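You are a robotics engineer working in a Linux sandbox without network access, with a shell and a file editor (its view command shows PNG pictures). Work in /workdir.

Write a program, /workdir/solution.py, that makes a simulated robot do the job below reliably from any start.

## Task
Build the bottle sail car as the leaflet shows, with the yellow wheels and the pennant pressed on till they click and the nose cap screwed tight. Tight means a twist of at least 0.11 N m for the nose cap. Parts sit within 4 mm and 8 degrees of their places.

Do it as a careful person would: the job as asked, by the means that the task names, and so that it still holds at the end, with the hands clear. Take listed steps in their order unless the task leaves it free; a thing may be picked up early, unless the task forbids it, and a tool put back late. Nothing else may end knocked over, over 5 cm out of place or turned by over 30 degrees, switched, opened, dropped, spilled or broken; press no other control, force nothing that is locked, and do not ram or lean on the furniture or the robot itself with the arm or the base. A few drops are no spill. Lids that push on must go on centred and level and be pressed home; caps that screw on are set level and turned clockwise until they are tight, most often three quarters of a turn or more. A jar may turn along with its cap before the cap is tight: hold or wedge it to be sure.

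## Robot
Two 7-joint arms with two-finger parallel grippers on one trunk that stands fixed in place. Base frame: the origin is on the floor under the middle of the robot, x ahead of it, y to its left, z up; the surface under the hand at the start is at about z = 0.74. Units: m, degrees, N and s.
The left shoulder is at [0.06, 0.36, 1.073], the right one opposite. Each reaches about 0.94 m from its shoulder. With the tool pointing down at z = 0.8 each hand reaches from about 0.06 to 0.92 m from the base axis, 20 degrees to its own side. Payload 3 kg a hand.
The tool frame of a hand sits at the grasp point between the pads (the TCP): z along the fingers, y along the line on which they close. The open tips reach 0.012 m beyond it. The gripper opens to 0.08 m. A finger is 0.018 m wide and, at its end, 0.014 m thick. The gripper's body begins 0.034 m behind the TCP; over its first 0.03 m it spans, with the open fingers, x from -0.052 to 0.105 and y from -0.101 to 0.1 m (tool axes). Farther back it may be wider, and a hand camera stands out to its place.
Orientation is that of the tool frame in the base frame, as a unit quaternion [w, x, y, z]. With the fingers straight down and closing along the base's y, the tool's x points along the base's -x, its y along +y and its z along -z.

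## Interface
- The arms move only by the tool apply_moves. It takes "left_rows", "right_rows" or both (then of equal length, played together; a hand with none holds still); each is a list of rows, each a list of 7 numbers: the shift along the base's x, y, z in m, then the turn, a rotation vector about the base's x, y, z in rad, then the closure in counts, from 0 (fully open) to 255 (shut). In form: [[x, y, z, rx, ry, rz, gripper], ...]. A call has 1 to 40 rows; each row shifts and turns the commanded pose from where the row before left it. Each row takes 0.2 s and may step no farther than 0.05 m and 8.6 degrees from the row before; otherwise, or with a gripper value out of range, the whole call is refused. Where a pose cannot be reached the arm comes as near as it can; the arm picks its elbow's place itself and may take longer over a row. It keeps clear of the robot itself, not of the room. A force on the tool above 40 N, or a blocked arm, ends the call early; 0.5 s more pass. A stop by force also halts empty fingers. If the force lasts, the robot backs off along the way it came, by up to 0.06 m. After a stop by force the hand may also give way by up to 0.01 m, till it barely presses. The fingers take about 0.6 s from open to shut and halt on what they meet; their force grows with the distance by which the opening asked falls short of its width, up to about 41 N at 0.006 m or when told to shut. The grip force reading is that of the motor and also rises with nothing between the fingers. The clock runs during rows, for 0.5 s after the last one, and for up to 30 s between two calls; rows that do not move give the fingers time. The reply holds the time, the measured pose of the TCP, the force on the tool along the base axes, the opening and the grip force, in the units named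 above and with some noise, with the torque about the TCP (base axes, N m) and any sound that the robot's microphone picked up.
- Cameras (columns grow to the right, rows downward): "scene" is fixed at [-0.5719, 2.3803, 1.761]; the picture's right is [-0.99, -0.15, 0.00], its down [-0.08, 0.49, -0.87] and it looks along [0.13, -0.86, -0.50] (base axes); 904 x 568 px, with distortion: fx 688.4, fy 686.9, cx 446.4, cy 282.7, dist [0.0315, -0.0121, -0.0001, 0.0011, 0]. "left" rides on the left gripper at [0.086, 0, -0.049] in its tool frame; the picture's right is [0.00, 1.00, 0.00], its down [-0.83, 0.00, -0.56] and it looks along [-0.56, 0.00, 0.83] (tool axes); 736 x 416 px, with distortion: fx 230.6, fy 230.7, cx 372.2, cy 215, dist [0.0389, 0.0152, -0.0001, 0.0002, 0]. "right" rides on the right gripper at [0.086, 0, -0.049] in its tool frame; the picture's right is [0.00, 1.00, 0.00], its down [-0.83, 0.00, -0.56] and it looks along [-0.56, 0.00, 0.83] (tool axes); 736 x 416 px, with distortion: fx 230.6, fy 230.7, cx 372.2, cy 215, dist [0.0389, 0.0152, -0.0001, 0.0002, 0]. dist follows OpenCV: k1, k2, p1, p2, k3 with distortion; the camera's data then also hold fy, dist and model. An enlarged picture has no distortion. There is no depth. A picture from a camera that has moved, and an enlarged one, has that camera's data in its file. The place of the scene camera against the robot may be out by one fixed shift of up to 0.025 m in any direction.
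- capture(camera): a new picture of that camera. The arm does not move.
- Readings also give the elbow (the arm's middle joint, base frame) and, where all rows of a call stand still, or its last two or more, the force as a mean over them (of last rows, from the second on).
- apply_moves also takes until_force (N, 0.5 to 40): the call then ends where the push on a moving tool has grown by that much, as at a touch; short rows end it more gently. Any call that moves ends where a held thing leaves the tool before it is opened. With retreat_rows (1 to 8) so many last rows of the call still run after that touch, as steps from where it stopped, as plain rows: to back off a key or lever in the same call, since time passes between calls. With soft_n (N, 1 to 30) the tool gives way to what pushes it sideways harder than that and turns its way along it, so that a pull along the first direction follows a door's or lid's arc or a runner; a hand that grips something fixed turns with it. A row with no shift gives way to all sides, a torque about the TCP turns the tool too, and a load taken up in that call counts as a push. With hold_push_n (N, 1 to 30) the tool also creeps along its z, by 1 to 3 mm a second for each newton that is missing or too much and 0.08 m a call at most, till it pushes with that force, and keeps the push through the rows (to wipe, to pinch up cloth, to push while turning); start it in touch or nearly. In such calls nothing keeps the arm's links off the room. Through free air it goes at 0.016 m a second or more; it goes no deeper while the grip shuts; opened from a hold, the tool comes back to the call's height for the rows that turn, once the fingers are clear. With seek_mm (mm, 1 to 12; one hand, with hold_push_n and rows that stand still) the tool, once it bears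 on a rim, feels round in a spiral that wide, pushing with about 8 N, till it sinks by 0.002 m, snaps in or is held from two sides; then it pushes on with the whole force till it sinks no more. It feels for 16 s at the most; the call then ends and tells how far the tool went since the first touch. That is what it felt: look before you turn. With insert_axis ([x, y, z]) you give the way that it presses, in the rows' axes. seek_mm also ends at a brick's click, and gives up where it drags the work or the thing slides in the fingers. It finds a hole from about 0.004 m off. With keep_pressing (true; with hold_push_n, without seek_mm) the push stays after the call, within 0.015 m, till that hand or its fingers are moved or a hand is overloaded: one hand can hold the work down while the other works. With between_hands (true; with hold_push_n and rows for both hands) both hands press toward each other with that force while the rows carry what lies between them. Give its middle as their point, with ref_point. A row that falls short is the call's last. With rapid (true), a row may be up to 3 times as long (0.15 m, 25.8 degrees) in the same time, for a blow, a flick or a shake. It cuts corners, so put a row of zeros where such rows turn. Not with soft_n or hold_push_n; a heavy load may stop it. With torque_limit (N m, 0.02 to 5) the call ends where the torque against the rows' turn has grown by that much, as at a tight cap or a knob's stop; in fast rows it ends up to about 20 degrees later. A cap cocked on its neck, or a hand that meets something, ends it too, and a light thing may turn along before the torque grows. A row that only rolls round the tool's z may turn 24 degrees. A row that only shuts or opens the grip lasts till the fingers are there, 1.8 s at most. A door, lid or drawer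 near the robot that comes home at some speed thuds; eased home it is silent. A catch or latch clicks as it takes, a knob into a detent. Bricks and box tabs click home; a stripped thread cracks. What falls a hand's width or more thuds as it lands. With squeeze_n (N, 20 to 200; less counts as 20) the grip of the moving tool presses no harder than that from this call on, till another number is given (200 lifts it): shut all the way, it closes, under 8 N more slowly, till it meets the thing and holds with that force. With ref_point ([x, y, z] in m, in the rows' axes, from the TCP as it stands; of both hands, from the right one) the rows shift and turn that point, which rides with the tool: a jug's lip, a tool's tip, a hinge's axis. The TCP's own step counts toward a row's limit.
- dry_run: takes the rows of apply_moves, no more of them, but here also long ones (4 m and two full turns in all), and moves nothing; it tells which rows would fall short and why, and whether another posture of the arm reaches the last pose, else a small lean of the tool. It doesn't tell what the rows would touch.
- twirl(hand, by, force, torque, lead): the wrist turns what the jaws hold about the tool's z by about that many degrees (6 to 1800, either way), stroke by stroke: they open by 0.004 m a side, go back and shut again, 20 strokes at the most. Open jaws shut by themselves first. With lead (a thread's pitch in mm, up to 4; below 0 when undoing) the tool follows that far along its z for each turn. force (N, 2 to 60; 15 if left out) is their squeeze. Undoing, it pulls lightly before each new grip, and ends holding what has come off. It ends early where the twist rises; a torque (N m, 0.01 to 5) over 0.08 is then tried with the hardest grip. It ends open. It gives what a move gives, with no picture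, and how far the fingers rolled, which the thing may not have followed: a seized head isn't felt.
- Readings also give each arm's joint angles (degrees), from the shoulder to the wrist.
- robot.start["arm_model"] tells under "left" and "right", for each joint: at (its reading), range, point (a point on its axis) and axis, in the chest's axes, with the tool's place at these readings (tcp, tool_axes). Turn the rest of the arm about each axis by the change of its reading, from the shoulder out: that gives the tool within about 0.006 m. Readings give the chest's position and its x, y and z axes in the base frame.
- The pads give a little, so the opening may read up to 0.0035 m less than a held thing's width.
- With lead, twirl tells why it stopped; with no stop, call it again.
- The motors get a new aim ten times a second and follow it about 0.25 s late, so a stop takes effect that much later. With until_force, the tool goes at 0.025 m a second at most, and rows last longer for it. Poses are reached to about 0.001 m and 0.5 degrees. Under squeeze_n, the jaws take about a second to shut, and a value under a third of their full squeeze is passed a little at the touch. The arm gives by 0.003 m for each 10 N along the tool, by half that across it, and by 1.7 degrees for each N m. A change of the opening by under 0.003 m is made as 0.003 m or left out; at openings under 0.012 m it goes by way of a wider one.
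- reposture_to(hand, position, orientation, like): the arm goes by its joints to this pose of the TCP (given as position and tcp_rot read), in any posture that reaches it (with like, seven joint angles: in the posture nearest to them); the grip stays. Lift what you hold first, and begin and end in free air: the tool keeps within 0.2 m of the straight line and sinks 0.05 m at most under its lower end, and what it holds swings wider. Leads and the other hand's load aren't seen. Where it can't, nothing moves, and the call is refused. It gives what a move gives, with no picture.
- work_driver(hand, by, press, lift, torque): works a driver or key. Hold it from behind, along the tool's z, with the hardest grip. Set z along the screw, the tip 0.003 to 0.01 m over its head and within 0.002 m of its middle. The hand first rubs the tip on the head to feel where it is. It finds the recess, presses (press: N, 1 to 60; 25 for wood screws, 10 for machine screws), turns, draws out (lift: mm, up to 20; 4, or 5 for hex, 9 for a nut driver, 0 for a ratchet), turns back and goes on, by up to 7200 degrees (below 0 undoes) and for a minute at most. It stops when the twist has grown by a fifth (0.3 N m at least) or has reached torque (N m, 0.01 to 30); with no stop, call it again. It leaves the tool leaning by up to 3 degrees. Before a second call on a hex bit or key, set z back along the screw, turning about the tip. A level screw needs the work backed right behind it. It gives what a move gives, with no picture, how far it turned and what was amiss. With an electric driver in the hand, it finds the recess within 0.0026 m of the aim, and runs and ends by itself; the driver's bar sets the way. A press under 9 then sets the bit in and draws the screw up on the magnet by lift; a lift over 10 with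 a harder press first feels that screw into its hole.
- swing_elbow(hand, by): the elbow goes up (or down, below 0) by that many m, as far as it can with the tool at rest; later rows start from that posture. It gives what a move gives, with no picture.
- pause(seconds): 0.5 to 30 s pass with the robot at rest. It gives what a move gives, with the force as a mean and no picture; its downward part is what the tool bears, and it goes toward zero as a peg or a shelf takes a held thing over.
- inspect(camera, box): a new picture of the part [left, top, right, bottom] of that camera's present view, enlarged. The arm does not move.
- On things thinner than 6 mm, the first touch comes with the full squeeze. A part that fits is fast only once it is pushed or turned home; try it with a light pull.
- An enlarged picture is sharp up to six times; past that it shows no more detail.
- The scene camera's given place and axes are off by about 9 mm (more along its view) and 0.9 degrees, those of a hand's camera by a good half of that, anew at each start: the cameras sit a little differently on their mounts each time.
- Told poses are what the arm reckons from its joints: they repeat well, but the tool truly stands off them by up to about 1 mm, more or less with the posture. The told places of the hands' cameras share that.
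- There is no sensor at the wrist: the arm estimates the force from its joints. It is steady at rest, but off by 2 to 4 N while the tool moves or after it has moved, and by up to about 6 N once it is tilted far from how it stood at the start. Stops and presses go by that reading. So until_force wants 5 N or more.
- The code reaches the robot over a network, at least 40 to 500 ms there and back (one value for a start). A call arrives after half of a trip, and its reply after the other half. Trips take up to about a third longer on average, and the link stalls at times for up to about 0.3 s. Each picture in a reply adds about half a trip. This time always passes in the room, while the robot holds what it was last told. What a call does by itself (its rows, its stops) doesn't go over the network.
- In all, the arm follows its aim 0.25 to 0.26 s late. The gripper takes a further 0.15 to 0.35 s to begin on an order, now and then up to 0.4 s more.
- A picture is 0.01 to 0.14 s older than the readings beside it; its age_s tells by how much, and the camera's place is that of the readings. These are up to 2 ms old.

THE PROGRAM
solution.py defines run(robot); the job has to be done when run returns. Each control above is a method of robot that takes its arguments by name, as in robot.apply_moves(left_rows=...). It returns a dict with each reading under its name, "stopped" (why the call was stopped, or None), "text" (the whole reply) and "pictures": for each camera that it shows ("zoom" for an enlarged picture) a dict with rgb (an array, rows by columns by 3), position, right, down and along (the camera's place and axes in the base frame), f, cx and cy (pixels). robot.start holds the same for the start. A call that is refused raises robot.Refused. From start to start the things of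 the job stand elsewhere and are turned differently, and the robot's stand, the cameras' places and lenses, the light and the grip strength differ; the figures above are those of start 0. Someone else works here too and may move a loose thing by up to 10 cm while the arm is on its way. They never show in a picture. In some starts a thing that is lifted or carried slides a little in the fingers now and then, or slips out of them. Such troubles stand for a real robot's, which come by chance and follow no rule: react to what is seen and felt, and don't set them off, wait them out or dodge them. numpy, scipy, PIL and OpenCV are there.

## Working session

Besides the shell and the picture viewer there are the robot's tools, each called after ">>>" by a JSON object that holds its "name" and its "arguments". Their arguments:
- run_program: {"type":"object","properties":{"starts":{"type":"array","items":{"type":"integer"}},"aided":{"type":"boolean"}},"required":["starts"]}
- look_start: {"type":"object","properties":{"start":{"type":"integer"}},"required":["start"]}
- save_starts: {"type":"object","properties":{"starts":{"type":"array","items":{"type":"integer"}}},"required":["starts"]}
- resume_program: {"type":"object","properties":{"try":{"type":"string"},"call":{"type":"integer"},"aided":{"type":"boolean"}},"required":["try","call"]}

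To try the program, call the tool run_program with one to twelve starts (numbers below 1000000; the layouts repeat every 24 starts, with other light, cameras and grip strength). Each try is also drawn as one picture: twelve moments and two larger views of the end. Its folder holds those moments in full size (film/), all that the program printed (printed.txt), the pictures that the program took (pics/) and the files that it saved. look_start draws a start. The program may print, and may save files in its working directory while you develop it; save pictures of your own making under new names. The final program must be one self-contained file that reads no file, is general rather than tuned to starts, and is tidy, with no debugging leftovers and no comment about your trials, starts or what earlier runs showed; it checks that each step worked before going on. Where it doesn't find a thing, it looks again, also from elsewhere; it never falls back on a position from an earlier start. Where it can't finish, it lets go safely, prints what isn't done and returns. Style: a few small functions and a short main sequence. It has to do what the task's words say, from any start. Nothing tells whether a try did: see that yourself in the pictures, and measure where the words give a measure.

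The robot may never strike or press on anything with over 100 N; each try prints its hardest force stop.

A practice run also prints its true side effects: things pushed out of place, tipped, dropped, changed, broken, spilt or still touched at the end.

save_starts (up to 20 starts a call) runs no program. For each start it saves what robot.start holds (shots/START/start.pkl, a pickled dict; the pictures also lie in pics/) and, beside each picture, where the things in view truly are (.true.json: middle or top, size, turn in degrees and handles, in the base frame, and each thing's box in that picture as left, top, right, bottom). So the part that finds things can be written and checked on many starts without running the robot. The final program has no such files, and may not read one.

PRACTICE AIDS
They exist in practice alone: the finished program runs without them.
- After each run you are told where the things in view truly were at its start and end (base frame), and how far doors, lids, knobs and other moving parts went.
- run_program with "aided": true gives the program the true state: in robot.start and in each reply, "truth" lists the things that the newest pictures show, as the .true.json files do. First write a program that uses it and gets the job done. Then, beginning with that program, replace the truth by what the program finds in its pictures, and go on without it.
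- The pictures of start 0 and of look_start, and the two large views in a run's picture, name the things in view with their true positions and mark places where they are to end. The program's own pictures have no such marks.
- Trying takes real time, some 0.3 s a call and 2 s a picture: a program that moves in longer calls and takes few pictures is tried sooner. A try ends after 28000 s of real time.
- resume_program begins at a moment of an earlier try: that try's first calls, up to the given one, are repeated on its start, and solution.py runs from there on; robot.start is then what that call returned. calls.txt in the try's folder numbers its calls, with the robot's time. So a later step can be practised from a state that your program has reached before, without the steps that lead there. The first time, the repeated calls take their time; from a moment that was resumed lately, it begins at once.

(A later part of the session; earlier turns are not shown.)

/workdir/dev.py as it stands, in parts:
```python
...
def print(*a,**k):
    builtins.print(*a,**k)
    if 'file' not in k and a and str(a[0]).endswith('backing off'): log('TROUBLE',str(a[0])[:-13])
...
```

```bash
cd /workdir && cat lg.sh; grep -v "fit#" runs/036_start163/log.txt | cut -c1-230 | grep -v "^ *[0-9.]* *[lr] [0-9]* {}" | sed -n '1,400p' | awk '$1>60' | cut -c1-200 | head -150
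```

```text
# lg.sh rundir t0 t1
awk -v t=$2 -v u=${3:-99999} '$1>t && $1<u' runs/$1/log.txt | grep -v -E "back_off|let_go|survey|make_room|station|plan_work|fetch|slide_in|until_force.: 8|squeeze_n| (grasp|line_up|hold|put) TROUBLE" | sed -E 's/plan\((left|right) c=[0-9.]+ w=([0-9.]+) at (\[[^]]*\]) (z\[[^]]*\]).*\) /plan(\1 w\2 \3 \4) /; s/ \([0-9.]+s\)//; s/ +/ /g; s/ M \[[^]]*\]//' | cut -c1-170
  91.3 look_round 
  98.1 survey  [            ]
 108.8   recognise#12 wood [698. 390. 780.] -> ('parts board', [756.0, 381.0, 744.0], [0.0, 0.0, 1.0], 98, '') 0.7s
 108.8   recognise#13 wood [ 696. -259.  780.] -> ('parts board', [757.0, -233.0, 744.0], [-0.0, -0.0, 1.0], 96, '') 0.7s
 108.8   recognise#14 teal [739.  93. 780.] -> ('chassis', [775.0, 48.0, 762.0], [0.0, -0.0, 1.0], -89, '') 2.8s
 108.8   recognise#15 orange [837. 203. 780.] -> ('bottle', [850.0, 199.0, 802.0], [0.01, -0.0, 1.0], 0, '') 2.3s
 108.8   recognise#16 pink [ 788. -200.  780.] -> ('sail', [814.0, -188.0, 795.0], [-0.03, -0.0, 1.0], -84, '') 2.4s
 108.8   recognise#17 red [650. 442. 780.] -> ('axle', [694.0, 447.0, 769.0], [-1.0, 0.0, -0.0], -50, '') 4.7s
 108.8   recognise#18 red [661. 370. 780.] -> ('axle', [704.0, 373.0, 769.0], [-1.0, -0.0, 0.0], -178, '') 5.8s
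 108.8   recognise#19 red [808. 752. 780.] -> None 6.7s
 108.8   recognise#20 red [822. 781. 780.] -> None 4.2s
 108.8   recognise#21 red [723. 761. 780.] -> None 0.4s
 108.8   recognise#22 red [ 889. -294.  780.] -> ('mast', [841.0, -304.0, 836.0], [0.02, -0.0, 1.0], -3, '') 2.4s
 108.8   recognise#23 yellow [ 706. -300.  780.] -> ('fin', [708.0, -297.0, 774.0], [0.02, -0.02, 1.0], -86, '') 4.8s
 108.8   recognise#24 yellow [826. 396. 780.] -> ('yellow wheel', [826.0, 393.0, 770.0], [-1.0, 0.0, 0.01], 11, '') 2.2s
 108.8   recognise#25 yellow [817. 468. 780.] -> ('yellow wheel', [816.0, 467.0, 770.0], [-1.0, 0.0, 0.01], 10, '') 2.5s
 108.8   recognise#26 blue [581.  33. 780.] -> ('cap', [605.0, -5.0, 746.0], [-0.0, 0.0, 1.0], 2, '') 3.2s
 108.8   recognise#27 purple [ 635. -377.  780.] -> ('pennant', [658.0, -373.0, 746.0], [-0.1, 0.99, 0.14], -166, 'vague') 4.6s
 108.8 calibrate left [320 300 280 170 150] [30 45 65]
 185.6 swing from [ -22.    61.1   41.5   64.4   15.    69.4 -102.9] [801.4 196.4 935.6]
 186.9 SWING {'hand': 'left', 'by': 0.01685252916216541} [ -14.6   57.    27.9   63.5   27.9   71.9 -108. ] sag 4 [801.7 196.1 935.9] t: 186.9 | left_position: [0.8017, 0.1961, 0.9359] | left_tcp_rot:
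 197.3 swing from [ 58.6  49.8 -33.2  84.3  -6.5  43.9  81.5] [718.9   1.9 889.9]
 198.5 SWING {'hand': 'left', 'by': 0.015301420780973103} [ 47.7  45.9 -18.9  83.9 -22.1  45.8  89.7] sag 3 [719.3   2.8 889.8] t: 198.5 | left_position: [0.7193, 0.0028, 0.8898] | left_tcp_rot: [0.24
 214.6 calibrate right [320 300 280 170 150] [30 45 65]
 242.7 swing from [  13.    65.    26.1   64.   -44.    34.5 -147.7] [788.6  51.9 834.4]
 243.9 SWING {'hand': 'right', 'by': 0.01469897972740182} [  20.3   62.2   13.9   65.4  -28.3   30.7 -154.1] sag 5 [788.7  51.9 834.8] t: 243.9 | left_position: [0.4398, 0.3801, 1.0798] | left_tcp_rot
 245.6 calibrate TROUBLE the chassis is not where it was
 245.6 TROUBLE the chassis is not where it was
 245.6 recover 
 245.6 look_round 
 259.3 survey  [            ]
 269.3   recognise#37 wood [699. 390. 780.] -> ('parts board', [757.0, 381.0, 744.0], [0.0, 0.0, 1.0], 98, '') 0.5s
 269.3   recognise#38 wood [ 696. -259.  780.] -> ('parts board', [758.0, -233.0, 744.0], [-0.0, -0.0, 1.0], 96, '') 0.5s
 269.3   recognise#39 teal [695. 136. 780.] -> ('chassis', [727.0, 96.0, 762.0], [0.0, -0.0, 1.0], -91, '') 4.1s
 269.3   recognise#40 orange [836. 203. 780.] -> ('bottle', [849.0, 199.0, 802.0], [0.01, -0.0, 1.0], -1, '') 2.9s
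 269.3   recognise#41 pink [ 788. -200.  780.] -> ('sail', [814.0, -188.0, 795.0], [-0.03, -0.0, 1.0], -84, '') 3.2s
 269.3   recognise#42 red [651. 442. 780.] -> ('axle', [694.0, 447.0, 769.0], [-1.0, 0.0, -0.0], -36, '') 4.1s
 269.3   recognise#43 red [662. 370. 780.] -> ('axle', [704.0, 373.0, 769.0], [-1.0, -0.0, 0.0], 154, '') 5.0s
 269.3   recognise#44 red [810. 753. 780.] -> None 0.6s
 269.3   recognise#45 red [822. 781. 780.] -> None 0.5s
 269.3   recognise#46 red [723. 762. 780.] -> None 0.5s
 269.3   recognise#47 red [747. 759. 780.] -> None 0.5s
 269.3   recognise#48 red [ 889. -294.  780.] -> ('mast', [841.0, -304.0, 836.0], [0.02, -0.0, 1.0], -2, '') 2.0s
 269.3   recognise#49 yellow [ 705. -300.  780.] -> ('fin', [708.0, -296.0, 774.0], [0.03, -0.01, 1.0], -85, '') 4.1s
 269.3   recognise#50 yellow [818. 468. 780.] -> ('yellow wheel', [816.0, 467.0, 770.0], [-1.0, 0.0, 0.01], 18, '') 2.2s
 269.3   recognise#51 yellow [828. 397. 780.] -> ('yellow wheel', [827.0, 392.0, 770.0], [-1.0, 0.0, 0.01], 16, '') 2.3s
 269.3   recognise#52 blue [581.  33. 780.] -> ('cap', [605.0, -5.0, 746.0], [-0.0, 0.0, 1.0], 2, '') 2.0s
 269.3   recognise#53 purple [ 642. -385.  780.] -> ('pennant', [658.0, -373.0, 746.0], [-0.1, 0.99, 0.14], -166, 'vague') 4.2s
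 269.3 calibrate left [320 300 280 170 150] [30 45 65]
 366.1 calibrate right [320 300 280 170 150] [30 45 65]
 412.7 SAVED fin t=412.70
 412.7 survey 
 412.7 fetch  fin 
 412.7 grasp plan(right c=0.00 w=3 at [ 709. -304.  787.] z[-0. -0. -1.] x[ 0.1 -1.   0. ] -> [725.  -5. 794.] z[ 0. -0. -1.] x[-0. -1.  0.]) fin
 428.0      r 6 {'until_force': 8} [ 709.9 -306.5  786.4] w21.1 F [-0.3 -0.6  2. ] M [0.19, -0.11, 0.13]  
 429.2      r 1 {'squeeze_n': 200} [ 709.9 -306.4  786.7] w2.5 F [-1.2 -1.2  2.7] M [0.24, -0.11, 0.12]  
 431.1 line_up plan(right c=0.00 w=3 at [ 709. -304.  787.] z[-0. -0. -1.] x[ 0.1 -1.   0. ] -> [725.  -5. 794.] z[ 0. -0. -1.] x[-0. -1.  0.]) fin 
 434.3 PRACTICE DROP fin [ 724.3 -248.2  864.3]
 435.5 TEXT rasp_force: 0.0 | right_joint angles: [0.0, 35.4, 10.3, 97.5, -10.0, 48.5, -79.7] | right_elbow: [0.3089, -0.345, 1.2829] | right joints allow a turn about the tool's z of: [230.0, -150.0]
 435.5 line_up TROUBLE let fall on purpose
 435.5 TROUBLE let fall on purpose
 435.5 recover 
 435.5 let_go right
 438.4 survey 
 443.2   recognise#66 yellow [ 716. -260.  780.] -> ('fin', [753.0, -244.0, 750.0], [-0.01, -1.0, -0.0], -83, 'vague') 8.0s
 443.2 fetch  fin 
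 443.2 study  fin
 467.6 swing from [ -19.7   43.6   35.6   92.9  -33.1   49.3 -151.5] [ 753.3 -243.1  883.6]
 468.9 SWING {'hand': 'right', 'by': 0.019340477552158064} [  -6.5   38.8   19.1   93.9  -18.    45.5 -159.7] sag 5 [ 753.5 -242.8  884.1] t: 468.9 | left_position: [0.4401, 0.3803, 1.0797] | left_tcp
 470.5   recognise#67 yellow [ 746. -243.  750.] -> ('fin', [752.0, -245.0, 750.0], [-0.01, -1.0, 0.0], -84, 'vague') 2.4s
 470.5 plan_regrip  fin [ ] [ ]
 470.5   -> plan(inf) (2.3s)
 470.5 plan_meeting  fin [ ] [ ]
 470.5   -> plan(right c=4.74 w=20 at [ 727. -239.  762.] z[-0.  0. -1.] x[-1.  -0.1  0. ] -> [612. -12. 876.] z[-0.  1. -0.] x[ 0. -0. -1.]) (3.3s)
 470.5 grasp plan(right c=4.74 w=20 at [ 727. -239.  762.] z[-0.  0. -1.] x[-1.  -0.1  0. ] -> [612. -12. 876.] z[-0.  1. -0.] x[ 0. -0. -1.]) fin
 493.6      r 12 {'until_force': 6} [ 725.7 -238.8  761.4] w37.4 F [-0.3 -0.6  4.8] M [0.13, 0.14, 0.08]  
 494.8      r 1 {'squeeze_n': 20} [ 725.9 -238.7  761.4] w24.3 F [ 1.3 -1.4  1.8] M [0.26, 0.06, 0.01] stopped in row 1 (right hand): the force on the tool passed its limit at 40 N (the readings are f
 497.3 grasp TROUBLE the jaws did not get round the fin
 497.3 fetch TROUBLE the jaws did not get round the fin
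 497.3 TROUBLE the jaws did not get round the fin
 497.3 recover 
 497.3 SAVED fin t=497.30
 497.3 survey 
 502.6 fetch  fin 
 502.6 study  fin
 519.8   recognise#69 yellow [ 744. -244.  750.] -> ('fin', [752.0, -243.0, 750.0], [-0.01, -1.0, -0.0], -85, 'vague') 2.2s
 519.8 plan_regrip  fin [ ] [ ]
 519.8   -> plan(inf) (3.5s)
 519.8 plan_meeting  fin [ ] [ ]
 519.8   -> plan(right c=8.24 w=20 at [ 727. -236.  762.] z[-0.  0. -1.] x[-1.  -0.1  0. ] -> [612. -24. 912.] z[-0.  0. -1.] x[ 0. -1. -0.]) (5.0s)
 519.8 grasp plan(right c=8.24 w=20 at [ 727. -236.  762.] z[-0.  0. -1.] x[-1.  -0.1  0. ] -> [612. -24. 912.] z[-0.  0. -1.] x[ 0. -1. -0.]) fin
 545.8      r 12 {'until_force': 6} [ 725.7 -236.7  761.5] w38.2 F [ 1.4 -0.6  1.2] M [0.2, 0.08, 0.17] stopped in row 12 (right hand): the force on the tool changed by as much as was asked; the comma
 547.3      r 1 {'squeeze_n': 20} [ 725.6 -236.5  761.6] w18.4 F [ 0.9 -0.1  1.5] M [0.15, 0.04, 0.15]  
 558.1 grasp plan(left c=3.55 w=3 at [629.  13. 899.] z[ 0. -1.  0.] x[-1. -0.  0.] -> [725.  -5. 794.] z[ 0. -0. -1.] x[ 0.  1. -0.]) fin
 569.4      l 5 {'until_force': 8} [627.8  13.6 898.8] w20.9 F [-1.  -1.1  4.8] M [0.24, 0.08, -0.01]  
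 570.6      l 1 {'squeeze_n': 200} [627.8  13.6 898.7] w2.7 F [-0.9 -2.1  5.1] M [0.29, 0.08, 0.0]  
 570.6 let_go right 7
 578.6 line_up plan(left c=3.55 w=3 at [629.  13. 899.] z[ 0. -1.  0.] x[-1. -0.  0.] -> [725.  -5. 794.] z[ 0. -0. -1.] x[ 0.  1. -0.]) fin 
 592.4 stands 28.29352397158577 1.9463226981436044
 595.1 stands 15.812020905678612 0.5099625163755392
 595.1 slide_in plan(left c=3.55 w=3 at [629.  13. 899.] z[ 0. -1.  0.] x[-1. -0.  0.] -> [725.  -5. 794.] z[ 0. -0. -1.] x[ 0.  1. -0.]) fin  0
 599.8      l 9 {'until_force': 6} [725.4  -4.3 799.9] w2.7 F [-0.9 -1.8  2.5] M [0.24, -0.12, -0.09]  
 599.8 stands 5.349152424510095 0.13118363824380505
 603.0      l 2 {'until_force': 7.0} [725.1  -4.3 794.9] w2.7 F [ 0.1 -2.2  2.3] M [0.33, -0.01, -0.1]  
 603.0 stands 0.36870018872677596 0.38039869484514405
 603.0 let_go left 10
 607.0 check_over 
 607.0 survey 
 633.0 FINAL fin [0.3 0.4]
```

View /workdir/runs/036_start171/film.png

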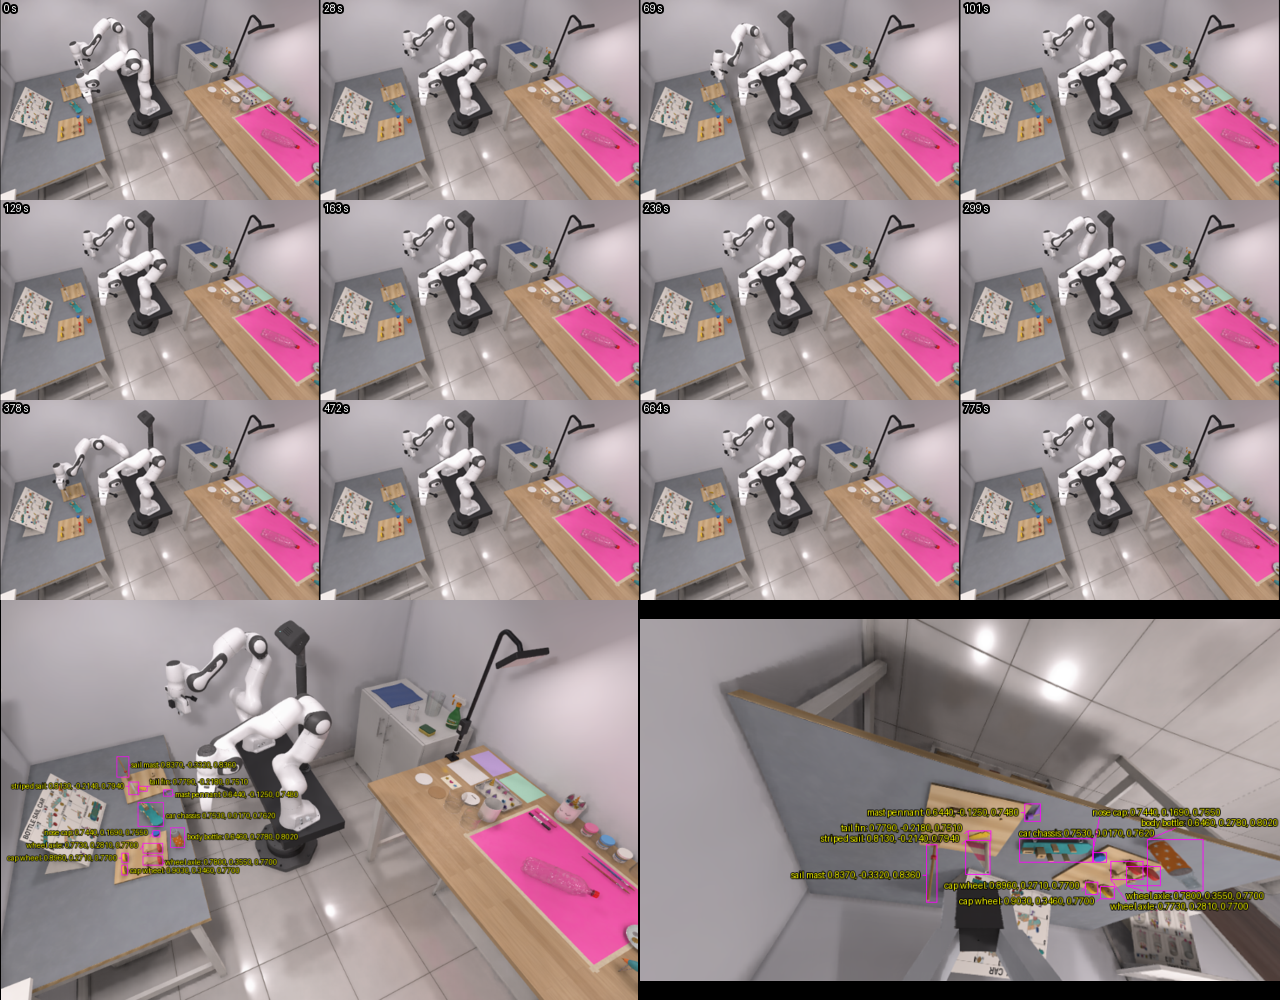

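```bash
cd /workdir && awk '$1>360' runs/036_start171/log.txt | cut -c1-220 | head -90; grep -n "stopped in row 1 (right hand): the force on the tool passed" runs/036_start163/log.txt | cut -c1-700
```

```text
 362.2 swing from [ -10.9   49.1   32.    79.5  -32.3   55.7 -131.3] [ 788.3 -205.4  892.8]
 363.6 SWING {'hand': 'right', 'by': 0.016557565583398628} [  -0.8   45.5   17.7   80.5  -19.2   52.5 -137.5] sag 5 [ 788.  -205.2  892. ] t: 363.6 | left_position: [0.4398, 0.38, 1.0798] | left_tcp_rot: [0.087, 0.173, 0
 365.3   recognise#42 yellow [ 782. -202.  758.] -> ('fin', [785.0, -208.0, 757.0], [-0.13, -0.99, -0.06], -141, 'vague') 5.7s
 365.3 plan_regrip  fin [ ] [ ]
 365.3   -> plan(inf) (1.6s)
 365.3 plan_meeting  fin [ ] [ ]
 365.3   -> plan(right c=7.00 w=20 at [ 773. -183.  771.] z[ 0.3 -0.1 -1. ] x[-0.6  0.8 -0.3] -> [594. -14. 911.] z[ 0.2  0.2 -0.9] x[-0.7 -0.7 -0.3]) (2.7s)
 365.3 grasp plan(right c=7.00 w=20 at [ 773. -183.  771.] z[ 0.3 -0.1 -1. ] x[-0.6  0.8 -0.3] -> [594. -14. 911.] z[ 0.2  0.2 -0.9] x[-0.7 -0.7 -0.3]) fin
 386.2   fit#43 (0.7s) fin 0.29/228 d=[-6.6 -1.3  2.6 -3.8  2.4 14.7]
 386.2 grasp TROUBLE the fin is not where it was
 386.2 fetch TROUBLE the fin is not where it was
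 386.2 TROUBLE the fin is not where it was
 386.2 recover 
 386.2 SAVED fin t=386.20
 386.2 survey 
 393.2   GONE fin
 393.2   fit#44 (0.2s) fin 0.00/53 d=[-0.6 -0.6  0.9 -0.1  2.   0.4]
 393.2   fit#45 (0.2s) fin 0.00/42 d=[-0.2  0.1 -0.5 -0.7  0.  -0. ]
 393.2   recognise#46 yellow [ 756. -223.  780.] -> ('fin', [786.0, -208.0, 756.0], [-0.37, -0.93, 0.02], -138, 'vague') 6.2s
 393.2 fetch  fin 
 393.2 study  fin
 422.4   recognise#47 yellow [ 783. -202.  757.] -> ('fin', [786.0, -208.0, 756.0], [-0.12, -0.99, -0.05], -142, 'vague') 8.9s
 422.4 plan_regrip  fin [ ] [ ]
 422.4   -> plan(inf) (2.3s)
 422.4 plan_meeting  fin [ ] [ ]
 422.4   -> plan(right c=7.21 w=20 at [ 775. -182.  769.] z[ 0.3 -0.2 -0.9] x[-0.6  0.8 -0.3] -> [594. -14. 911.] z[ 0.2  0.2 -0.9] x[-0.7 -0.7 -0.3]) (2.2s)
 422.4 grasp plan(right c=7.21 w=20 at [ 775. -182.  769.] z[ 0.3 -0.2 -0.9] x[-0.6  0.8 -0.3] -> [594. -14. 911.] z[ 0.2  0.2 -0.9] x[-0.7 -0.7 -0.3]) fin
 445.7 swing from [ 44.5  44.2 -30.5  97.9  12.5  31.1  66.3] [ 748.6 -167.   858.9]
 447.1 SWING {'hand': 'right', 'by': 0.015557374462445296} [ 33.9  40.9 -18.8  98.1  -3.8  30.7  76.6] sag 5 [ 748.7 -167.4  859.3] t: 447.1 | left_position: [0.4399, 0.3795, 1.08] | left_tcp_rot: [0.087, 0.173, 0.981, -
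 449.0   fit#48 (0.5s) fin 0.32/198 d=[ -7.   -3.6   3.5 -12.1   4.2  14.7]
 449.0 grasp TROUBLE the fin is not where it was
 449.0 fetch TROUBLE the fin is not where it was
 449.0 TROUBLE the fin is not where it was
 449.0 recover 
 449.0 SAVED fin t=449.00
 449.0 survey 
 455.7   GONE fin
 455.7   fit#49 (0.2s) fin 0.00/49 d=[ 0.2  0.3 -0.4 -0.5  1.5 -2.7]
 455.7   fit#50 (0.1s) fin 0.00/44 d=[-0.  -0.  -0.3  0.7  0.3  0.5]
 455.7   recognise#51 yellow [ 755. -223.  780.] -> ('fin', [787.0, -208.0, 756.0], [-0.37, -0.93, 0.01], -138, 'vague') 6.5s
 455.7 fetch  fin 
 455.7 study  fin
 484.2   recognise#52 yellow [ 784. -202.  757.] -> ('fin', [781.0, -209.0, 760.0], [-0.91, -0.18, 0.37], -101, 'vague') 5.9s
 484.2 nudge  fin
 484.2 plan_nudge  fin
 484.2   -> plan(right c=1.11 w=None at [ 777. -161.  765.] z[ 0.7 -0.  -0.7] x[ 0.7 -0.   0.7] -> [ 777. -219.  765.] z[ 0.7 -0.  -0.7] x[ 0.7 -0.   0.7]) (2.7s)
 506.8 swing from [ 54.6  52.8 -54.4 103.  -70.1 -20.2 -72. ] [ 742.7 -161.1  875.3]
 508.5 SWING {'hand': 'right', 'by': 0.029718435391067943} [  50.5   46.6  -44.5  110.6  -44.2  -15.7 -103.8] sag 9 [ 742.3 -161.3  875.1] t: 508.5 | left_position: [0.4398, 0.3797, 1.08] | left_tcp_rot: [0.087, 0.173, 0
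 513.7      r 12 {'until_force': 7} [ 778.1 -161.8  765. ] w0.0 F [-3.4 -0.4  1.5] M [0.27, -0.05, 0.01]  
 517.4      r 15 {'until_force': 7} [ 777.4 -218.3  764.7] w0.0 F [-0.9 -1.9  2.1] M [0.27, 0.17, -0.02]  
 521.1 survey 
 529.2   fit#53 (0.1s) fin 0.00/53 d=[-0.7 -0.7  1.   0.4  2.2  1.2]
 529.2   fit#54 (0.2s) fin 0.00/42 d=[-0.1  0.1 -0.6  0.1  0.1  0.1]
 529.2   recognise#55 yellow [ 768. -262.  780.] -> ('fin', [794.0, -252.0, 761.0], [-0.24, -0.8, 0.55], -139, 'vague') 8.0s
 529.2 study  fin
 559.5   recognise#56 yellow [ 793. -246.  758.] -> None 6.5s
 559.5 nudge  fin
 559.5 plan_nudge  fin
 559.5   -> plan(right c=7.20 w=None at [ 821. -263.  780.] z[ 0.7  0.2 -0.7] x[0.7 0.2 0.7] -> [ 771. -234.  780.] z[ 0.7  0.2 -0.7] x[0.7 0.2 0.7]) (5.5s)
 581.7      r 12 {'until_force': 7} [ 820.8 -263.2  780. ] w0.0 F [-2.   0.3  1.5] M [0.12, -0.05, -0.15]  
 585.5      r 15 {'until_force': 7} [ 771.9 -235.3  781.5] w0.0 F [ 0.1 -2.4  2.3] M [0.41, -0.15, -0.06]  
 589.0 survey 
 597.2   fit#57 (0.2s) fin 0.00/46 d=[-0.9 -0.6 -4.9 -0.1  0.2  3. ]
 597.2   fit#58 (0.1s) fin 0.00/43 d=[ 0.2 -0.3 -0.2 -0.   0.   0.1]
 597.2   recognise#59 yellow [ 741. -244.  780.] -> ('fin', [768.0, -232.0, 759.0], [-0.23, -0.88, 0.42], -135, 'vague') 6.6s
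 597.2 study  fin
 625.6   recognise#60 yellow [ 766. -226.  757.] -> None 5.7s
 625.6 nudge  fin
 625.6 plan_nudge  fin
 625.6   -> plan(right c=5.75 w=None at [ 766. -283.  762.] z[ 0.  0. -1.] x[-0.  1.  0.] -> [ 766. -253.  762.] z[ 0.  0. -1.] x[-0.  1.  0.]) (2.8s)
 651.8      r 12 {'until_force': 7} [ 765.9 -282.8  762.5] w0.0 F [-2.1  0.7  1. ] M [0.24, -0.13, 0.08]  
 654.1      r 8 {'until_force': 7} [ 766.7 -251.9  762.5] w0.0 F [-2.  -1.2  1.6] M [0.24, -0.06, 0.02]  
 657.8 survey 
 663.8   fit#61 (0.2s) fin 0.00/50 d=[-0.3 -0.3  0.3 -0.4  2.1  0.2]
 663.8   fit#62 (0.2s) fin 0.00/42 d=[-0.  -0.  -0.6  0.2 -0.   0.1]
 663.8   recognise#63 yellow [ 742. -243.  780.] -> ('fin', [767.0, -231.0, 761.0], [-0.17, -0.81, 0.56], -136, 'vague') 6.9s
 663.8 study  fin
 692.9   recognise#64 yellow [ 765. -225.  758.] -> None 5.7s
 692.9 plan_regrip  fin [ ] [ ]
 692.9   -> plan(inf) (1.7s)
 692.9 plan_meeting  fin [ ] [ ]
 692.9   -> plan(inf) (1.7s)
 692.9 plan_meeting  fin [ ] []
 692.9   -> plan(inf) (0.0s)
 692.9 plan_rest  fin [ ]
 692.9   -> plan(inf) (1.6s)
 692.9 grasp plan(right c=5.65 w=25 at [ 763. -239.  775.] z[ 0.4  0.2 -0.9] x[ 0.3 -0.9 -0. ] -> [ 763. -239.  775.] z[ 0.4  0.2 -0.9] x[ 0.3 -0.9 -0. ]) fin
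 712.5   fit#65 (0.7s) fin 0.47/169 d=[-6.6  1.2  1.6 -3.4 32.1 10.3]
 712.5 study  fin
 725.6   recognise#66 yellow [ 762. -224.  760.] -> None 4.8s
115: 494.8      r 1 {'squeeze_n': 20} [ 725.9 -238.7  761.4] w24.3 F [ 1.3 -1.4  1.8] M [0.26, 0.06, 0.01] stopped in row 1 (right hand): the force on the tool passed its limit at 40 N (the readings are from after the stop); the commanded pose is now the measured one {'stopped in row 1 (right hand)': 'the force on the tool passed its limit at 40 N (the readings are from after the stop); the commanded pose is now the measured one'}
```

```bash
cd /workdir && cat src/g_finding.py; sed -n '/def pinch/,/^    def [a-z]*(/p' src/d_arms.py
```

```text
# ---------------------------------------------------------------- finding

def lattice(xs, ys, z):
    return np.stack(np.broadcast_arrays(*np.meshgrid(xs, ys, indexing="ij"), z), axis=-1)


def balance(hand):
    """Sets a camera's gains so that the table's top has its own tint and a middling brightness."""
    view = hand.view()
    rgb = view.sample(view.rgb, lattice(range(600, 1000, 8), hand.eye[1] + np.arange(-300, 300, 8), TABLE))
    rgb = rgb[np.ptp(rgb, axis=-1) < 0.3 * rgb.max(axis=-1)]
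    hand.gains = hand.gains * TABLE_TINT / np.median(rgb, axis=0)


def find_table(cell, views):
    """Finds the table's near edge and its ends by the strip of wood along that edge."""
    ys, best = np.arange(-1100, 1100, 10.0), 0
    for yaw in np.arange(-8, 8.1, 0.5):
        grid = moved(turn(z=yaw), lattice(np.arange(380, 720, 2.0), ys, TABLE - 6))
        rgb = np.array([view.sample(view.rgb, grid) for view in views])
        warmth = (rgb[..., 0] - rgb[..., 2]) / (rgb.sum(axis=-1) + 0.05)
        strip = (warmth - np.maximum(np.roll(warmth, 7, axis=1), np.roll(warmth, -7, axis=1))).max(axis=0)
        strip = np.max([np.roll(strip, k, axis=0) for k in range(-2, 3)], axis=0).clip(0, 0.05)
        row = strip.sum(axis=1).argmax()
        if strip[row].sum() > best:
            best, run = strip[row].sum(), np.cumsum(strip[row] - 0.012)
            last = (run - np.minimum.accumulate(run)).argmax()
            first = run[:last + 1].argmin()
            cell.table = turn(z=yaw) @ shift(380 + 2 * row, (ys[first] + ys[last]) / 2)
            cell.table_half = (ys[last] - ys[first]) / 2


def find_leaflet(cell, views):
    """Finds the leaflet: a slanting sheet that is brighter than the table round its foot."""
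    rim = [(0, y, 0) for y in range(-200, 201, 20)] + [(z / 2, y, z) for z in range(20, 120, 20) for y in (-212, 212)]
    inward = np.array([(5, 0, 10) if z == 0 else (0, -np.sign(y) * 10, 0) for _, y, z in rim])
    seen = [evidence(cell, view, "paper", 1) for view in views]
    places, best = lattice(range(650, 1250, 8), range(-400, 400, 8), TABLE).reshape(-1, 1, 3), (0, None)
    for yaw in range(-39, 40, 3):
        inner, outer = (places + moved(turn(z=yaw), rim + side * inward) for side in (0.7, -1.5))
        scores = sum((view.sample(image, inner).clip(0) * view.sample(-image, outer).clip(0)).mean(axis=1)
                     for view, image in zip(views, seen))
        if scores.max() > best[0]:
            best = scores.max(), shift(*places[scores.argmax(), 0]) @ turn(z=yaw)
    if best[0] > 0.04:
        cell.things.append(Thing(LEAFLET, best[1]))


def evidence(cell, view, colour, shrink):
    """How pixels speak for (up to 0.5) or against a colour; 0 where hands or known things account for them."""
    known = [body for thing in cell.things for body in thing.bodies() if body[0].colour in (colour, "paper")]
    covered = cv2.dilate(view.paint(view.blockers + known, shrink), np.ones((3, 3)), iterations=1 + (shrink == 1))
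    return (cv2.resize(view.mask(colour), covered.shape[::-1], interpolation=cv2.INTER_AREA) - 0.5) * (1 - covered)


def patches(cell, views, colour):
    """The places on the table where a colour shows, the largest first, each with the hand that saw it."""
    found = []
    for hand, view in zip(cell.hands, views):
        shown = (evidence(cell, view, colour, 1) > 0).astype(np.uint8)
        _, _, stats, middles = cv2.connectedComponentsWithStats(shown)
        for size, middle in zip(stats[1:, cv2.CC_STAT_AREA], middles[1:]):
            place = view.at_height(middle, TABLE + 40)
            if size > 3 and min(cell.inset(place)) > -20 and place[0] < 1100:
                found.append((size * view.scale(place) ** 0.5 * hand.sees(place), hand, place))
    return [each[1:] for each in sorted(found, key=lambda each: -each[0])]


def guesses(cell, thing, up, view, place):
    """The two likeliest poses in which a thing, resting so, would account for the colour seen round a place."""
    kind, shrink, found = thing.kind, 4, []
    pad = int(min(0.4 * kind.radius + 8, 45) * view.scale(place) / shrink) + 1
    seen, pixel = np.pad(evidence(cell, view, kind.colour, shrink), pad), view.pixels(place)
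    rest = settled(cell, thing, swung(np.eye(4), up, Z))
    height, margin = moved(rest, kind.spot)[2] - cell.floor(moved(rest, kind.middle)), 25 * (up is kind.stand)

    def stood(yaw, pixel):
        spot = view.at_height(pixel, cell.floor(view.at_height(pixel, TABLE + 4 + height), margin) + height)
        return shift(*spot) @ turn(z=yaw) @ shift(*-moved(rest, kind.spot)) @ rest

    for yaw in range(0, 1 if kind.spins and abs(up[2]) == 1 else 180 if kind is BOARD else 360, 15):
        thing.pose = stood(yaw, pixel)
        shape = view.paint([body for each in cell.group(thing) for body in each.bodies()], shrink, kind.colour)
        _, overlap, _, corner = cv2.minMaxLoc(cv2.matchTemplate(seen, shape, cv2.TM_CCORR))
        thing.pose = stood(yaw, pixel + shrink * (np.array(corner) - pad))
        if overlap > 1 and min(cell.inset(thing.middle)) > 20 and (up is not kind.stand or holder_of(cell, thing)):
            found.append((overlap * Match(view, thing, 3, thing.bodies()).support() ** 2, thing.pose))
    return sorted(found, key=lambda each: -each[0])[:2]


def holder_of(cell, thing):
    """The holder, in a list, if the thing is posed as it would stand in one."""
    kind = thing.kind
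    if kind.holder and cell.floor(thing.middle, 25) > TABLE and angle_between(thing.pose[2, :3], kind.stand) < 8:
        return [Thing(kind.holder, swung(thing.pose, kind.stand, Z))]
    return []


def ways_to_lie(kind, leaning):
    """The directions of a part that may point up, with their odds: on a level floor, or else leaning on something."""
    ups = kind.stops + kind.falls
    if not leaning:
        return [(up, 0.8 if rank else 1) for rank, up in enumerate([kind.stand] * bool(kind.holder) + ups)]
    tilted = np.array([unit(turn(*25 * axis)[:3, :3] @ up) for up in ups for axis in (X, -X, Y, -Y, Z, -Z)
                       if abs(unit(up) @ axis) < 0.9])
    if kind.spins:
        tilted = np.c_[-np.hypot(*tilted[:, :2].T), 0 * tilted[:, 1], tilted[:, 2]]
    return [(up, 0.75) for up in np.unique(tilted.round(1), axis=0)]


def tell_ends(cell, cap, views):
    """Turns the cap's model so that its dark hollow is at the right end. Tells whether the views showed that."""
    facing = [unit(place_of(view.camera) - cap.middle) @ cap.pose[:3, 2] for view in views]
    best, flip = np.abs(facing).argmax(), shift(*2 * CAP.middle) @ turn(x=180)
    if abs(facing[best]) < 0.35:
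        return False
    hollow = Thing(CAP, cap.pose @ flip if facing[best] > 0 else cap.pose)
    fit({hollow: doubt(hollow)[:2]}, views, cell.things, (2,), (), TRUED)
    if (Match(views[best], hollow, 1, hollow.bodies()).hits("dark").mean() > 0.45) == (facing[best] > 0):
        cap.pose = cap.pose @ flip
        fit({cap: doubt(cap)[:2]}, views, cell.things, (2,), (), TRUED)
    return True


def recognise(cell, things, place, views, helper=None):
    """If one of the things shows at a place, gives it its pose and returns it. A helper hand may add its view."""
    fitted, loose, play = [], [], np.max([hand.play for hand in cell.hands], axis=0)
    for leaning in (False, True):
        for thing in {thing.kind: thing for thing in things}.values():
            found = [(merit * odds ** 5, odds, pose) for up, odds in ways_to_lie(thing.kind, leaning)
                     for merit, pose in guesses(cell, thing, up, views[0], place)]
            for _, odds, thing.pose in sorted(found, key=lambda each: -each[0])[:6 if leaning else 4]:
                holder = holder_of(cell, thing)
                if helper and not fitted and helper.sees(thing.middle):
                    loose = [helper.view(thing.middle, 1.4 * thing.kind.radius + 35)]
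                size = FLAT if thing.kind is BOARD else LEANING if leaning else RESTING
                support, hits = fit({thing: (shift(*thing.middle), size)}, views + loose, cell.things + holder, (3, 10),
                                    loose, play, LEANING if size is RESTING and not holder else None)
                fitted.append((support * odds, share_of(hits[0]), thing, thing.pose))
        if not fitted:
            return None
        _, share, thing, thing.pose = max(fitted, key=lambda each: each[0])
        if share > 0.7 or thing.kind is BOARD or holder_of(cell, thing):
            break
    level = min(angle_between(up, thing.pose[2, :3]) for up in thing.kind.stops + thing.kind.falls) < 4
    thing.vague = not holder_of(cell, thing) and (share < 0.75 or not level and not thing.kind.spins or leaning)
    thing.vague |= thing.kind is CAP and not tell_ends(cell, thing, views)
    new = all(np.linalg.norm(other.middle - thing.middle) > 30 for other in cell.all(thing.kind))
    return thing if new and shows(views[0], thing, cell.things + holder_of(cell, thing)) else None


def lodges(cell, part):
    """Tells whether a part that was lost near its seat is stuck somewhere on the way in. If so, it rides there."""
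    seat, car = cell.next_seat, cell.car
    if not (seat and part.kind is seat.kind and car in cell.things and len(cell.group(car)) == len(cell.built)
            and np.linalg.norm(part.middle - car.middle) < 300):
        return False
    home, way, base = cell.seat_pose(seat), way_out(cell, seat), cell.built[seat.base]
    poses = [shift(*out * way) @ home @ turn(z=spin) for out in np.arange(0, seat.stroke + 1, 3)
             for spin in range(0, 360 if seat.base == "mast" else 1, 20)]
    for hand in [hand for hand in cell.hands if hand.sees(place_of(home))]:
        view = hand.view(np.vstack([moved(pose, part.kind.envelope.corners) for pose in poses]))
        pose = max(poses, key=lambda pose: Match(view, Thing(part.kind, pose), 3, base.bodies()).support())
        part.ride(base)
        part.pose = pose
        fit({part: (pose, 2 * doubt(part)[2])}, [view], cell.things, (3, 8), (), hand.play)
        if shows(view, part, cell.things, 0.65):
            part.pose = pose
            return True
        part.ride(None)
    return False


def find(cell, colour, views):
    """Looks for the lost things of one colour in both hands' pictures of the table, and takes note of them."""
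    for part in [part for part in cell.lost if part.kind.colour == colour]:
        if lodges(cell, part):
            cell.note(part)
    tried = []
    while (things := [thing for thing in cell.lost if thing.kind.colour == colour]) and len(tried) < 7:
        untried = [(hand, place) for hand, place in patches(cell, views, colour)
                   if all(seer is not hand or np.linalg.norm(place - spot) > 15 for seer, spot in tried)]
        if not untried:
            break
        tried.append(untried[0])
        hand, place = untried[0]
        close = hand.view(place, 1.4 * max(thing.kind.radius for thing in things) + 15)
        if thing := recognise(cell, things, place, [close], hand.other):
            cell.note(thing)
            cell.things += holder_of(cell, thing)


def study(cell, thing):
    """Finds anew how a loose thing lies, from close by and from two sides. After repeated alarms a far look will do."""
    before, place, reach, views = thing.pose, moved(thing.pose, thing.kind.spot), 1.2 * thing.kind.radius + 20, []
    for hand in sorted(cell.free_hands, key=lambda hand: np.linalg.norm(hand.eye - place)):
        while len(views) < 2 and take_vantage(hand, place, 150 + reach, elevations=(45, 65), targets=[thing],
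                                              avoid=[place_of(view.camera) for view in views]):
            views.append(hand.view(place, reach))
    cell.lose(thing)
    views.sort(key=lambda view: -evidence(cell, view, thing.kind.colour, 4).clip(0).sum())
    if not (views and recognise(cell, [thing], place, views)):
        thing.pose = before
        if cell.alarms < 2 and not any(shows(view, thing, cell.things) for view in views):
            cell.alarms += 1
            raise Trouble(f"the {thing.kind.name} can't be made out")
    cell.note(thing)
    thing.vague = False


def still_there(cell, thing):
    """Checks on a thing from afar, and follows it if it has shifted a little."""
    before = thing.pose
    for hand in sorted(cell.hands, key=lambda hand: np.linalg.norm(hand.eye - thing.middle)):
        if hand.sees(thing.middle):
            view = hand.view(thing.corners)
            fit({thing: doubt(thing)[:2]}, [view], cell.things, (3, 8), (), hand.play)
            found = shows(view, thing, cell.things)
            if not found or max(misfit(thing, before)) < 4:
                thing.pose = before
            if found:
                return True
    return False


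def survey(cell, kit=KIT):
    """Checks on the loose things and looks for lost ones, from one lookout after another."""
    for lookout in LOOKOUTS:
        for hand in cell.hands:
            park(hand, lookout)
        for thing in [thing for thing in cell.things if thing.kind in kit[2:] and thing.carrier not in cell.hands]:
            loose = thing is cell.car or thing not in cell.built.values()
            if lookout is LOOKOUTS[0] and loose and not still_there(cell, thing):
                cell.lose(thing)
        colours = [kind.colour for kind in kit if any(thing.kind is kind for thing in cell.lost)]
        views = [hand.view() for hand in cell.hands if colours]
        for colour in dict.fromkeys(colours):
            find(cell, colour, views)
        if not any(thing.kind in kit for thing in cell.lost):
            return
    raise Trouble("out of sight: " + ", ".join(thing.kind.name for thing in cell.lost if thing.kind in kit))


def look_round(cell):
    """Finds the table and the leaflet afresh, and forgets where everything else was."""
    for hand in cell.hands:
        park(hand, LOOKOUTS[1])
        balance(hand)
    for thing in [thing for thing in cell.things if thing.kind in KIT]:
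        cell.lose(thing)
    cell.things, views = [], [hand.view() for hand in cell.hands]
    find_table(cell, views)
    find_leaflet(cell, views)


def get_bearings(cell, kit, distances, elevations):
    """Finds the things of a kit, and then calibrates the cameras from some distances and elevations."""
    look_round(cell)
    survey(cell, kit)
    for hand in cell.hands:
        calibrate(hand, distances, elevations)
    def pinch(self, kind, width):
        """Shuts the jaws, gently on what would squash and on thin edges. Tells whether they met about that width."""
        edgewise = kind is FIN and width > 10
        stop = self.set_jaws(11.6 if kind is SAIL else (width - 3) * edgewise,
                             squeeze_n=20 if kind is BOTTLE or edgewise else 200)
        self.gripping, self.span = True, self.width
        return not stop and 0.55 * width < self.width + 1 < width + 4

    def view(self, points=None, margin=12):
```

```bash
cd /workdir && ls runs/036_start171 | head -100 | tr '\n' ' '; cat trec.py; cat mont.py; sed -n '/^FIN\b/,/^[A-Z]* = /p' src/b_parts.py
```

```text
calls.txt film film.png fit001.jpg fit002.jpg fit003.jpg fit004.jpg fit004.pkl fit005.jpg fit005.pkl fit006.jpg fit006.pkl fit007.jpg fit007.pkl fit008.jpg fit008.pkl fit009.jpg fit009.pkl fit010.jpg fit010.pkl fit011.jpg fit011.pkl fit013.jpg fit019.jpg fit020.jpg fit026.jpg fit027.jpg fit027.pkl fit028.jpg fit028.pkl fit029.jpg fit029.pkl fit030.jpg fit030.pkl fit031.jpg fit031.pkl fit032.jpg fit032.pkl fit033.jpg fit033.pkl fit034.jpg fit034.pkl fit035.jpg fit035.pkl fit036.jpg fit036.pkl fit037.jpg fit037.pkl fit038.jpg fit038.pkl fit039.jpg fit039.pkl fit040.jpg fit040.pkl fit041.jpg fit042.jpg fit043.jpg fit043.pkl fit044.jpg fit044.pkl fit045.jpg fit045.pkl fit046.jpg fit047.jpg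 fit048.jpg fit048.pkl fit049.jpg fit049.pkl fit050.jpg fit050.pkl fit051.jpg fit052.jpg fit053.jpg fit053.pkl fit054.jpg fit054.pkl fit055.jpg fit056.jpg fit057.jpg fit057.pkl fit058.jpg fit058.pkl fit059.jpg fit060.jpg fit061.jpg fit061.pkl fit062.jpg fit062.pkl fit063.jpg fit064.jpg fit065.jpg fit065.pkl fit066.jpg fit067.jpg fit067.pkl fit068.jpg fit068.pkl fit069.jpg fit070.jpg log.txt # trec.py run [n...] : replays recognise calls, prints old and new
import sys,re
from replay import *
run=sys.argv[1]; old={int(m[1]):m[2] for m in re.finditer(r'recognise#(\d+) (.*)',open(f'runs/{run}/log.txt').read())}
class H:
    def __init__(s,v,play): s.v=v; s.play=play
    def sees(s,p): return s.v is not None
    def view(s,*a): return s.v
ims=[]
for n in (list(map(int,sys.argv[2:])) or sorted(old)):
    d=pickle.load(open(f'runs/{run}/rec{n:03d}.pkl','rb'))
    V=[View(picture(run,v),inv(v['told'])@v['camera'],v['gains'],[(Solid(c),p) for c,p in v['blockers']]) for v in d['views']]
    cell=Cell.__new__(Cell); cell.things=[Thing(kind_of(k),p) for k,p in d['things']]; cell.built={}; cell.parts=[]; cell.table,cell.table_half=d['table']
    own=d.get('own',1); cell.hands=[H(V[own] if len(V)>own else None,d['play'])]
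    V[:own]=sorted(V[:own],key=lambda v:-evidence(cell,v,KINDS[d["cand"][0]].colour,4).clip(0).sum())
    t=time.time(); r=recognise(cell,[Thing(KINDS[k],np.eye(4)) for k in d['cand']],d['place'],V[:own],cell.hands[0])
    print(n,'old',re.sub(r'array|\s+',' ',old[n].split('->')[1])[:95],'\n    new',r and (r.kind.name,r.middle.round().tolist(),r.pose[2,:3].round(2).tolist(),r.pose[:3,2].round(1).tolist(),'vague'*bool(r.vague)),'%.1fs'%(time.time()-t),flush=True)
    if r: print('    STAT',run[-3:],n,r.kind.name,r.middle.round().tolist(),*['%.2f/%.2f'%(m.hits(r.kind.colour).mean(),m.hits().mean()) for m in (Match(v,r,1,[b for t in cell.things+[r]+holder_of(cell,r) for b in t.bodies()]) for v in V) if len(m.offsets)],'vague'*bool(r.vague))
    ims+=[draw(v,[r] if r else [],cell.things) for v in (V+V)[:2]]
if len(sys.argv)>2: out(ims)
import sys,glob
from PIL import Image
# mont.py out cols rot files...
out,cols,rot=sys.argv[1],int(sys.argv[2]),int(sys.argv[3]); fs=sys.argv[4:]
ims=[Image.open(f).convert('RGB').rotate(rot) for f in fs]
w=max(i.width for i in ims);h=max(i.height for i in ims)
W=Image.new('RGB',(w*cols,h*((len(ims)+cols-1)//cols)))
for i,m in enumerate(ims): W.paste(m,(w*(i%cols),h*(i//cols)))
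W.save(out)
FIN = Kind("fin", "yellow",
           [slab([(-13.3, 0), (16, 0), (30.3, 38), (14.7, 38)], (-1.5, 1.5), "yellow", UPRIGHT),
            box((-9.8, 9.8), (-1.5, 1.5), (-12, 0), "yellow")],
           [Y, -Y], [], [((17, 0, 26), Y, 3, 0), ((0, 0, -11), X, 20, 0.5), ((11, 0, 19), (0.88, 0, -0.47), 25, 1)],
           stand=Z, holder=[box((-17.5, 17.5), (-9, 9), (-12, 0)), box((-126, -112), (-10, 6), (-12, -3))])
MAST = Kind("mast", "red", [rod(3.8, 0, 60, "wood", sides=16), rod(7.3, 59, 66.5, "red"),
```

```bash
cd /workdir && r=runs/036_start171; python mont.py /tmp/m.png 1 0 $r/fit042.jpg $r/fit047.jpg $r/fit056.jpg $r/fit066.jpg; python -c "
from PIL import Image; im=Image.open('/tmp/m.png'); print(im.size)"; ls $r | grep rec | tr '\n' ' '
```

```text
(1472, 1664)
rec001.pkl rec002.pkl rec003.pkl rec012.pkl rec013.pkl rec014.pkl rec015.pkl rec016.pkl rec017.pkl rec018.pkl rec019.pkl rec020.pkl rec021.pkl rec022.pkl rec023.pkl rec024.pkl rec025.pkl rec026.pkl rec041.pkl rec042.pkl rec046.pkl rec047.pkl rec051.pkl rec052.pkl rec055.pkl rec056.pkl rec059.pkl rec060.pkl rec063.pkl rec064.pkl rec066.pkl rec069.pkl rec070.pkl 
```

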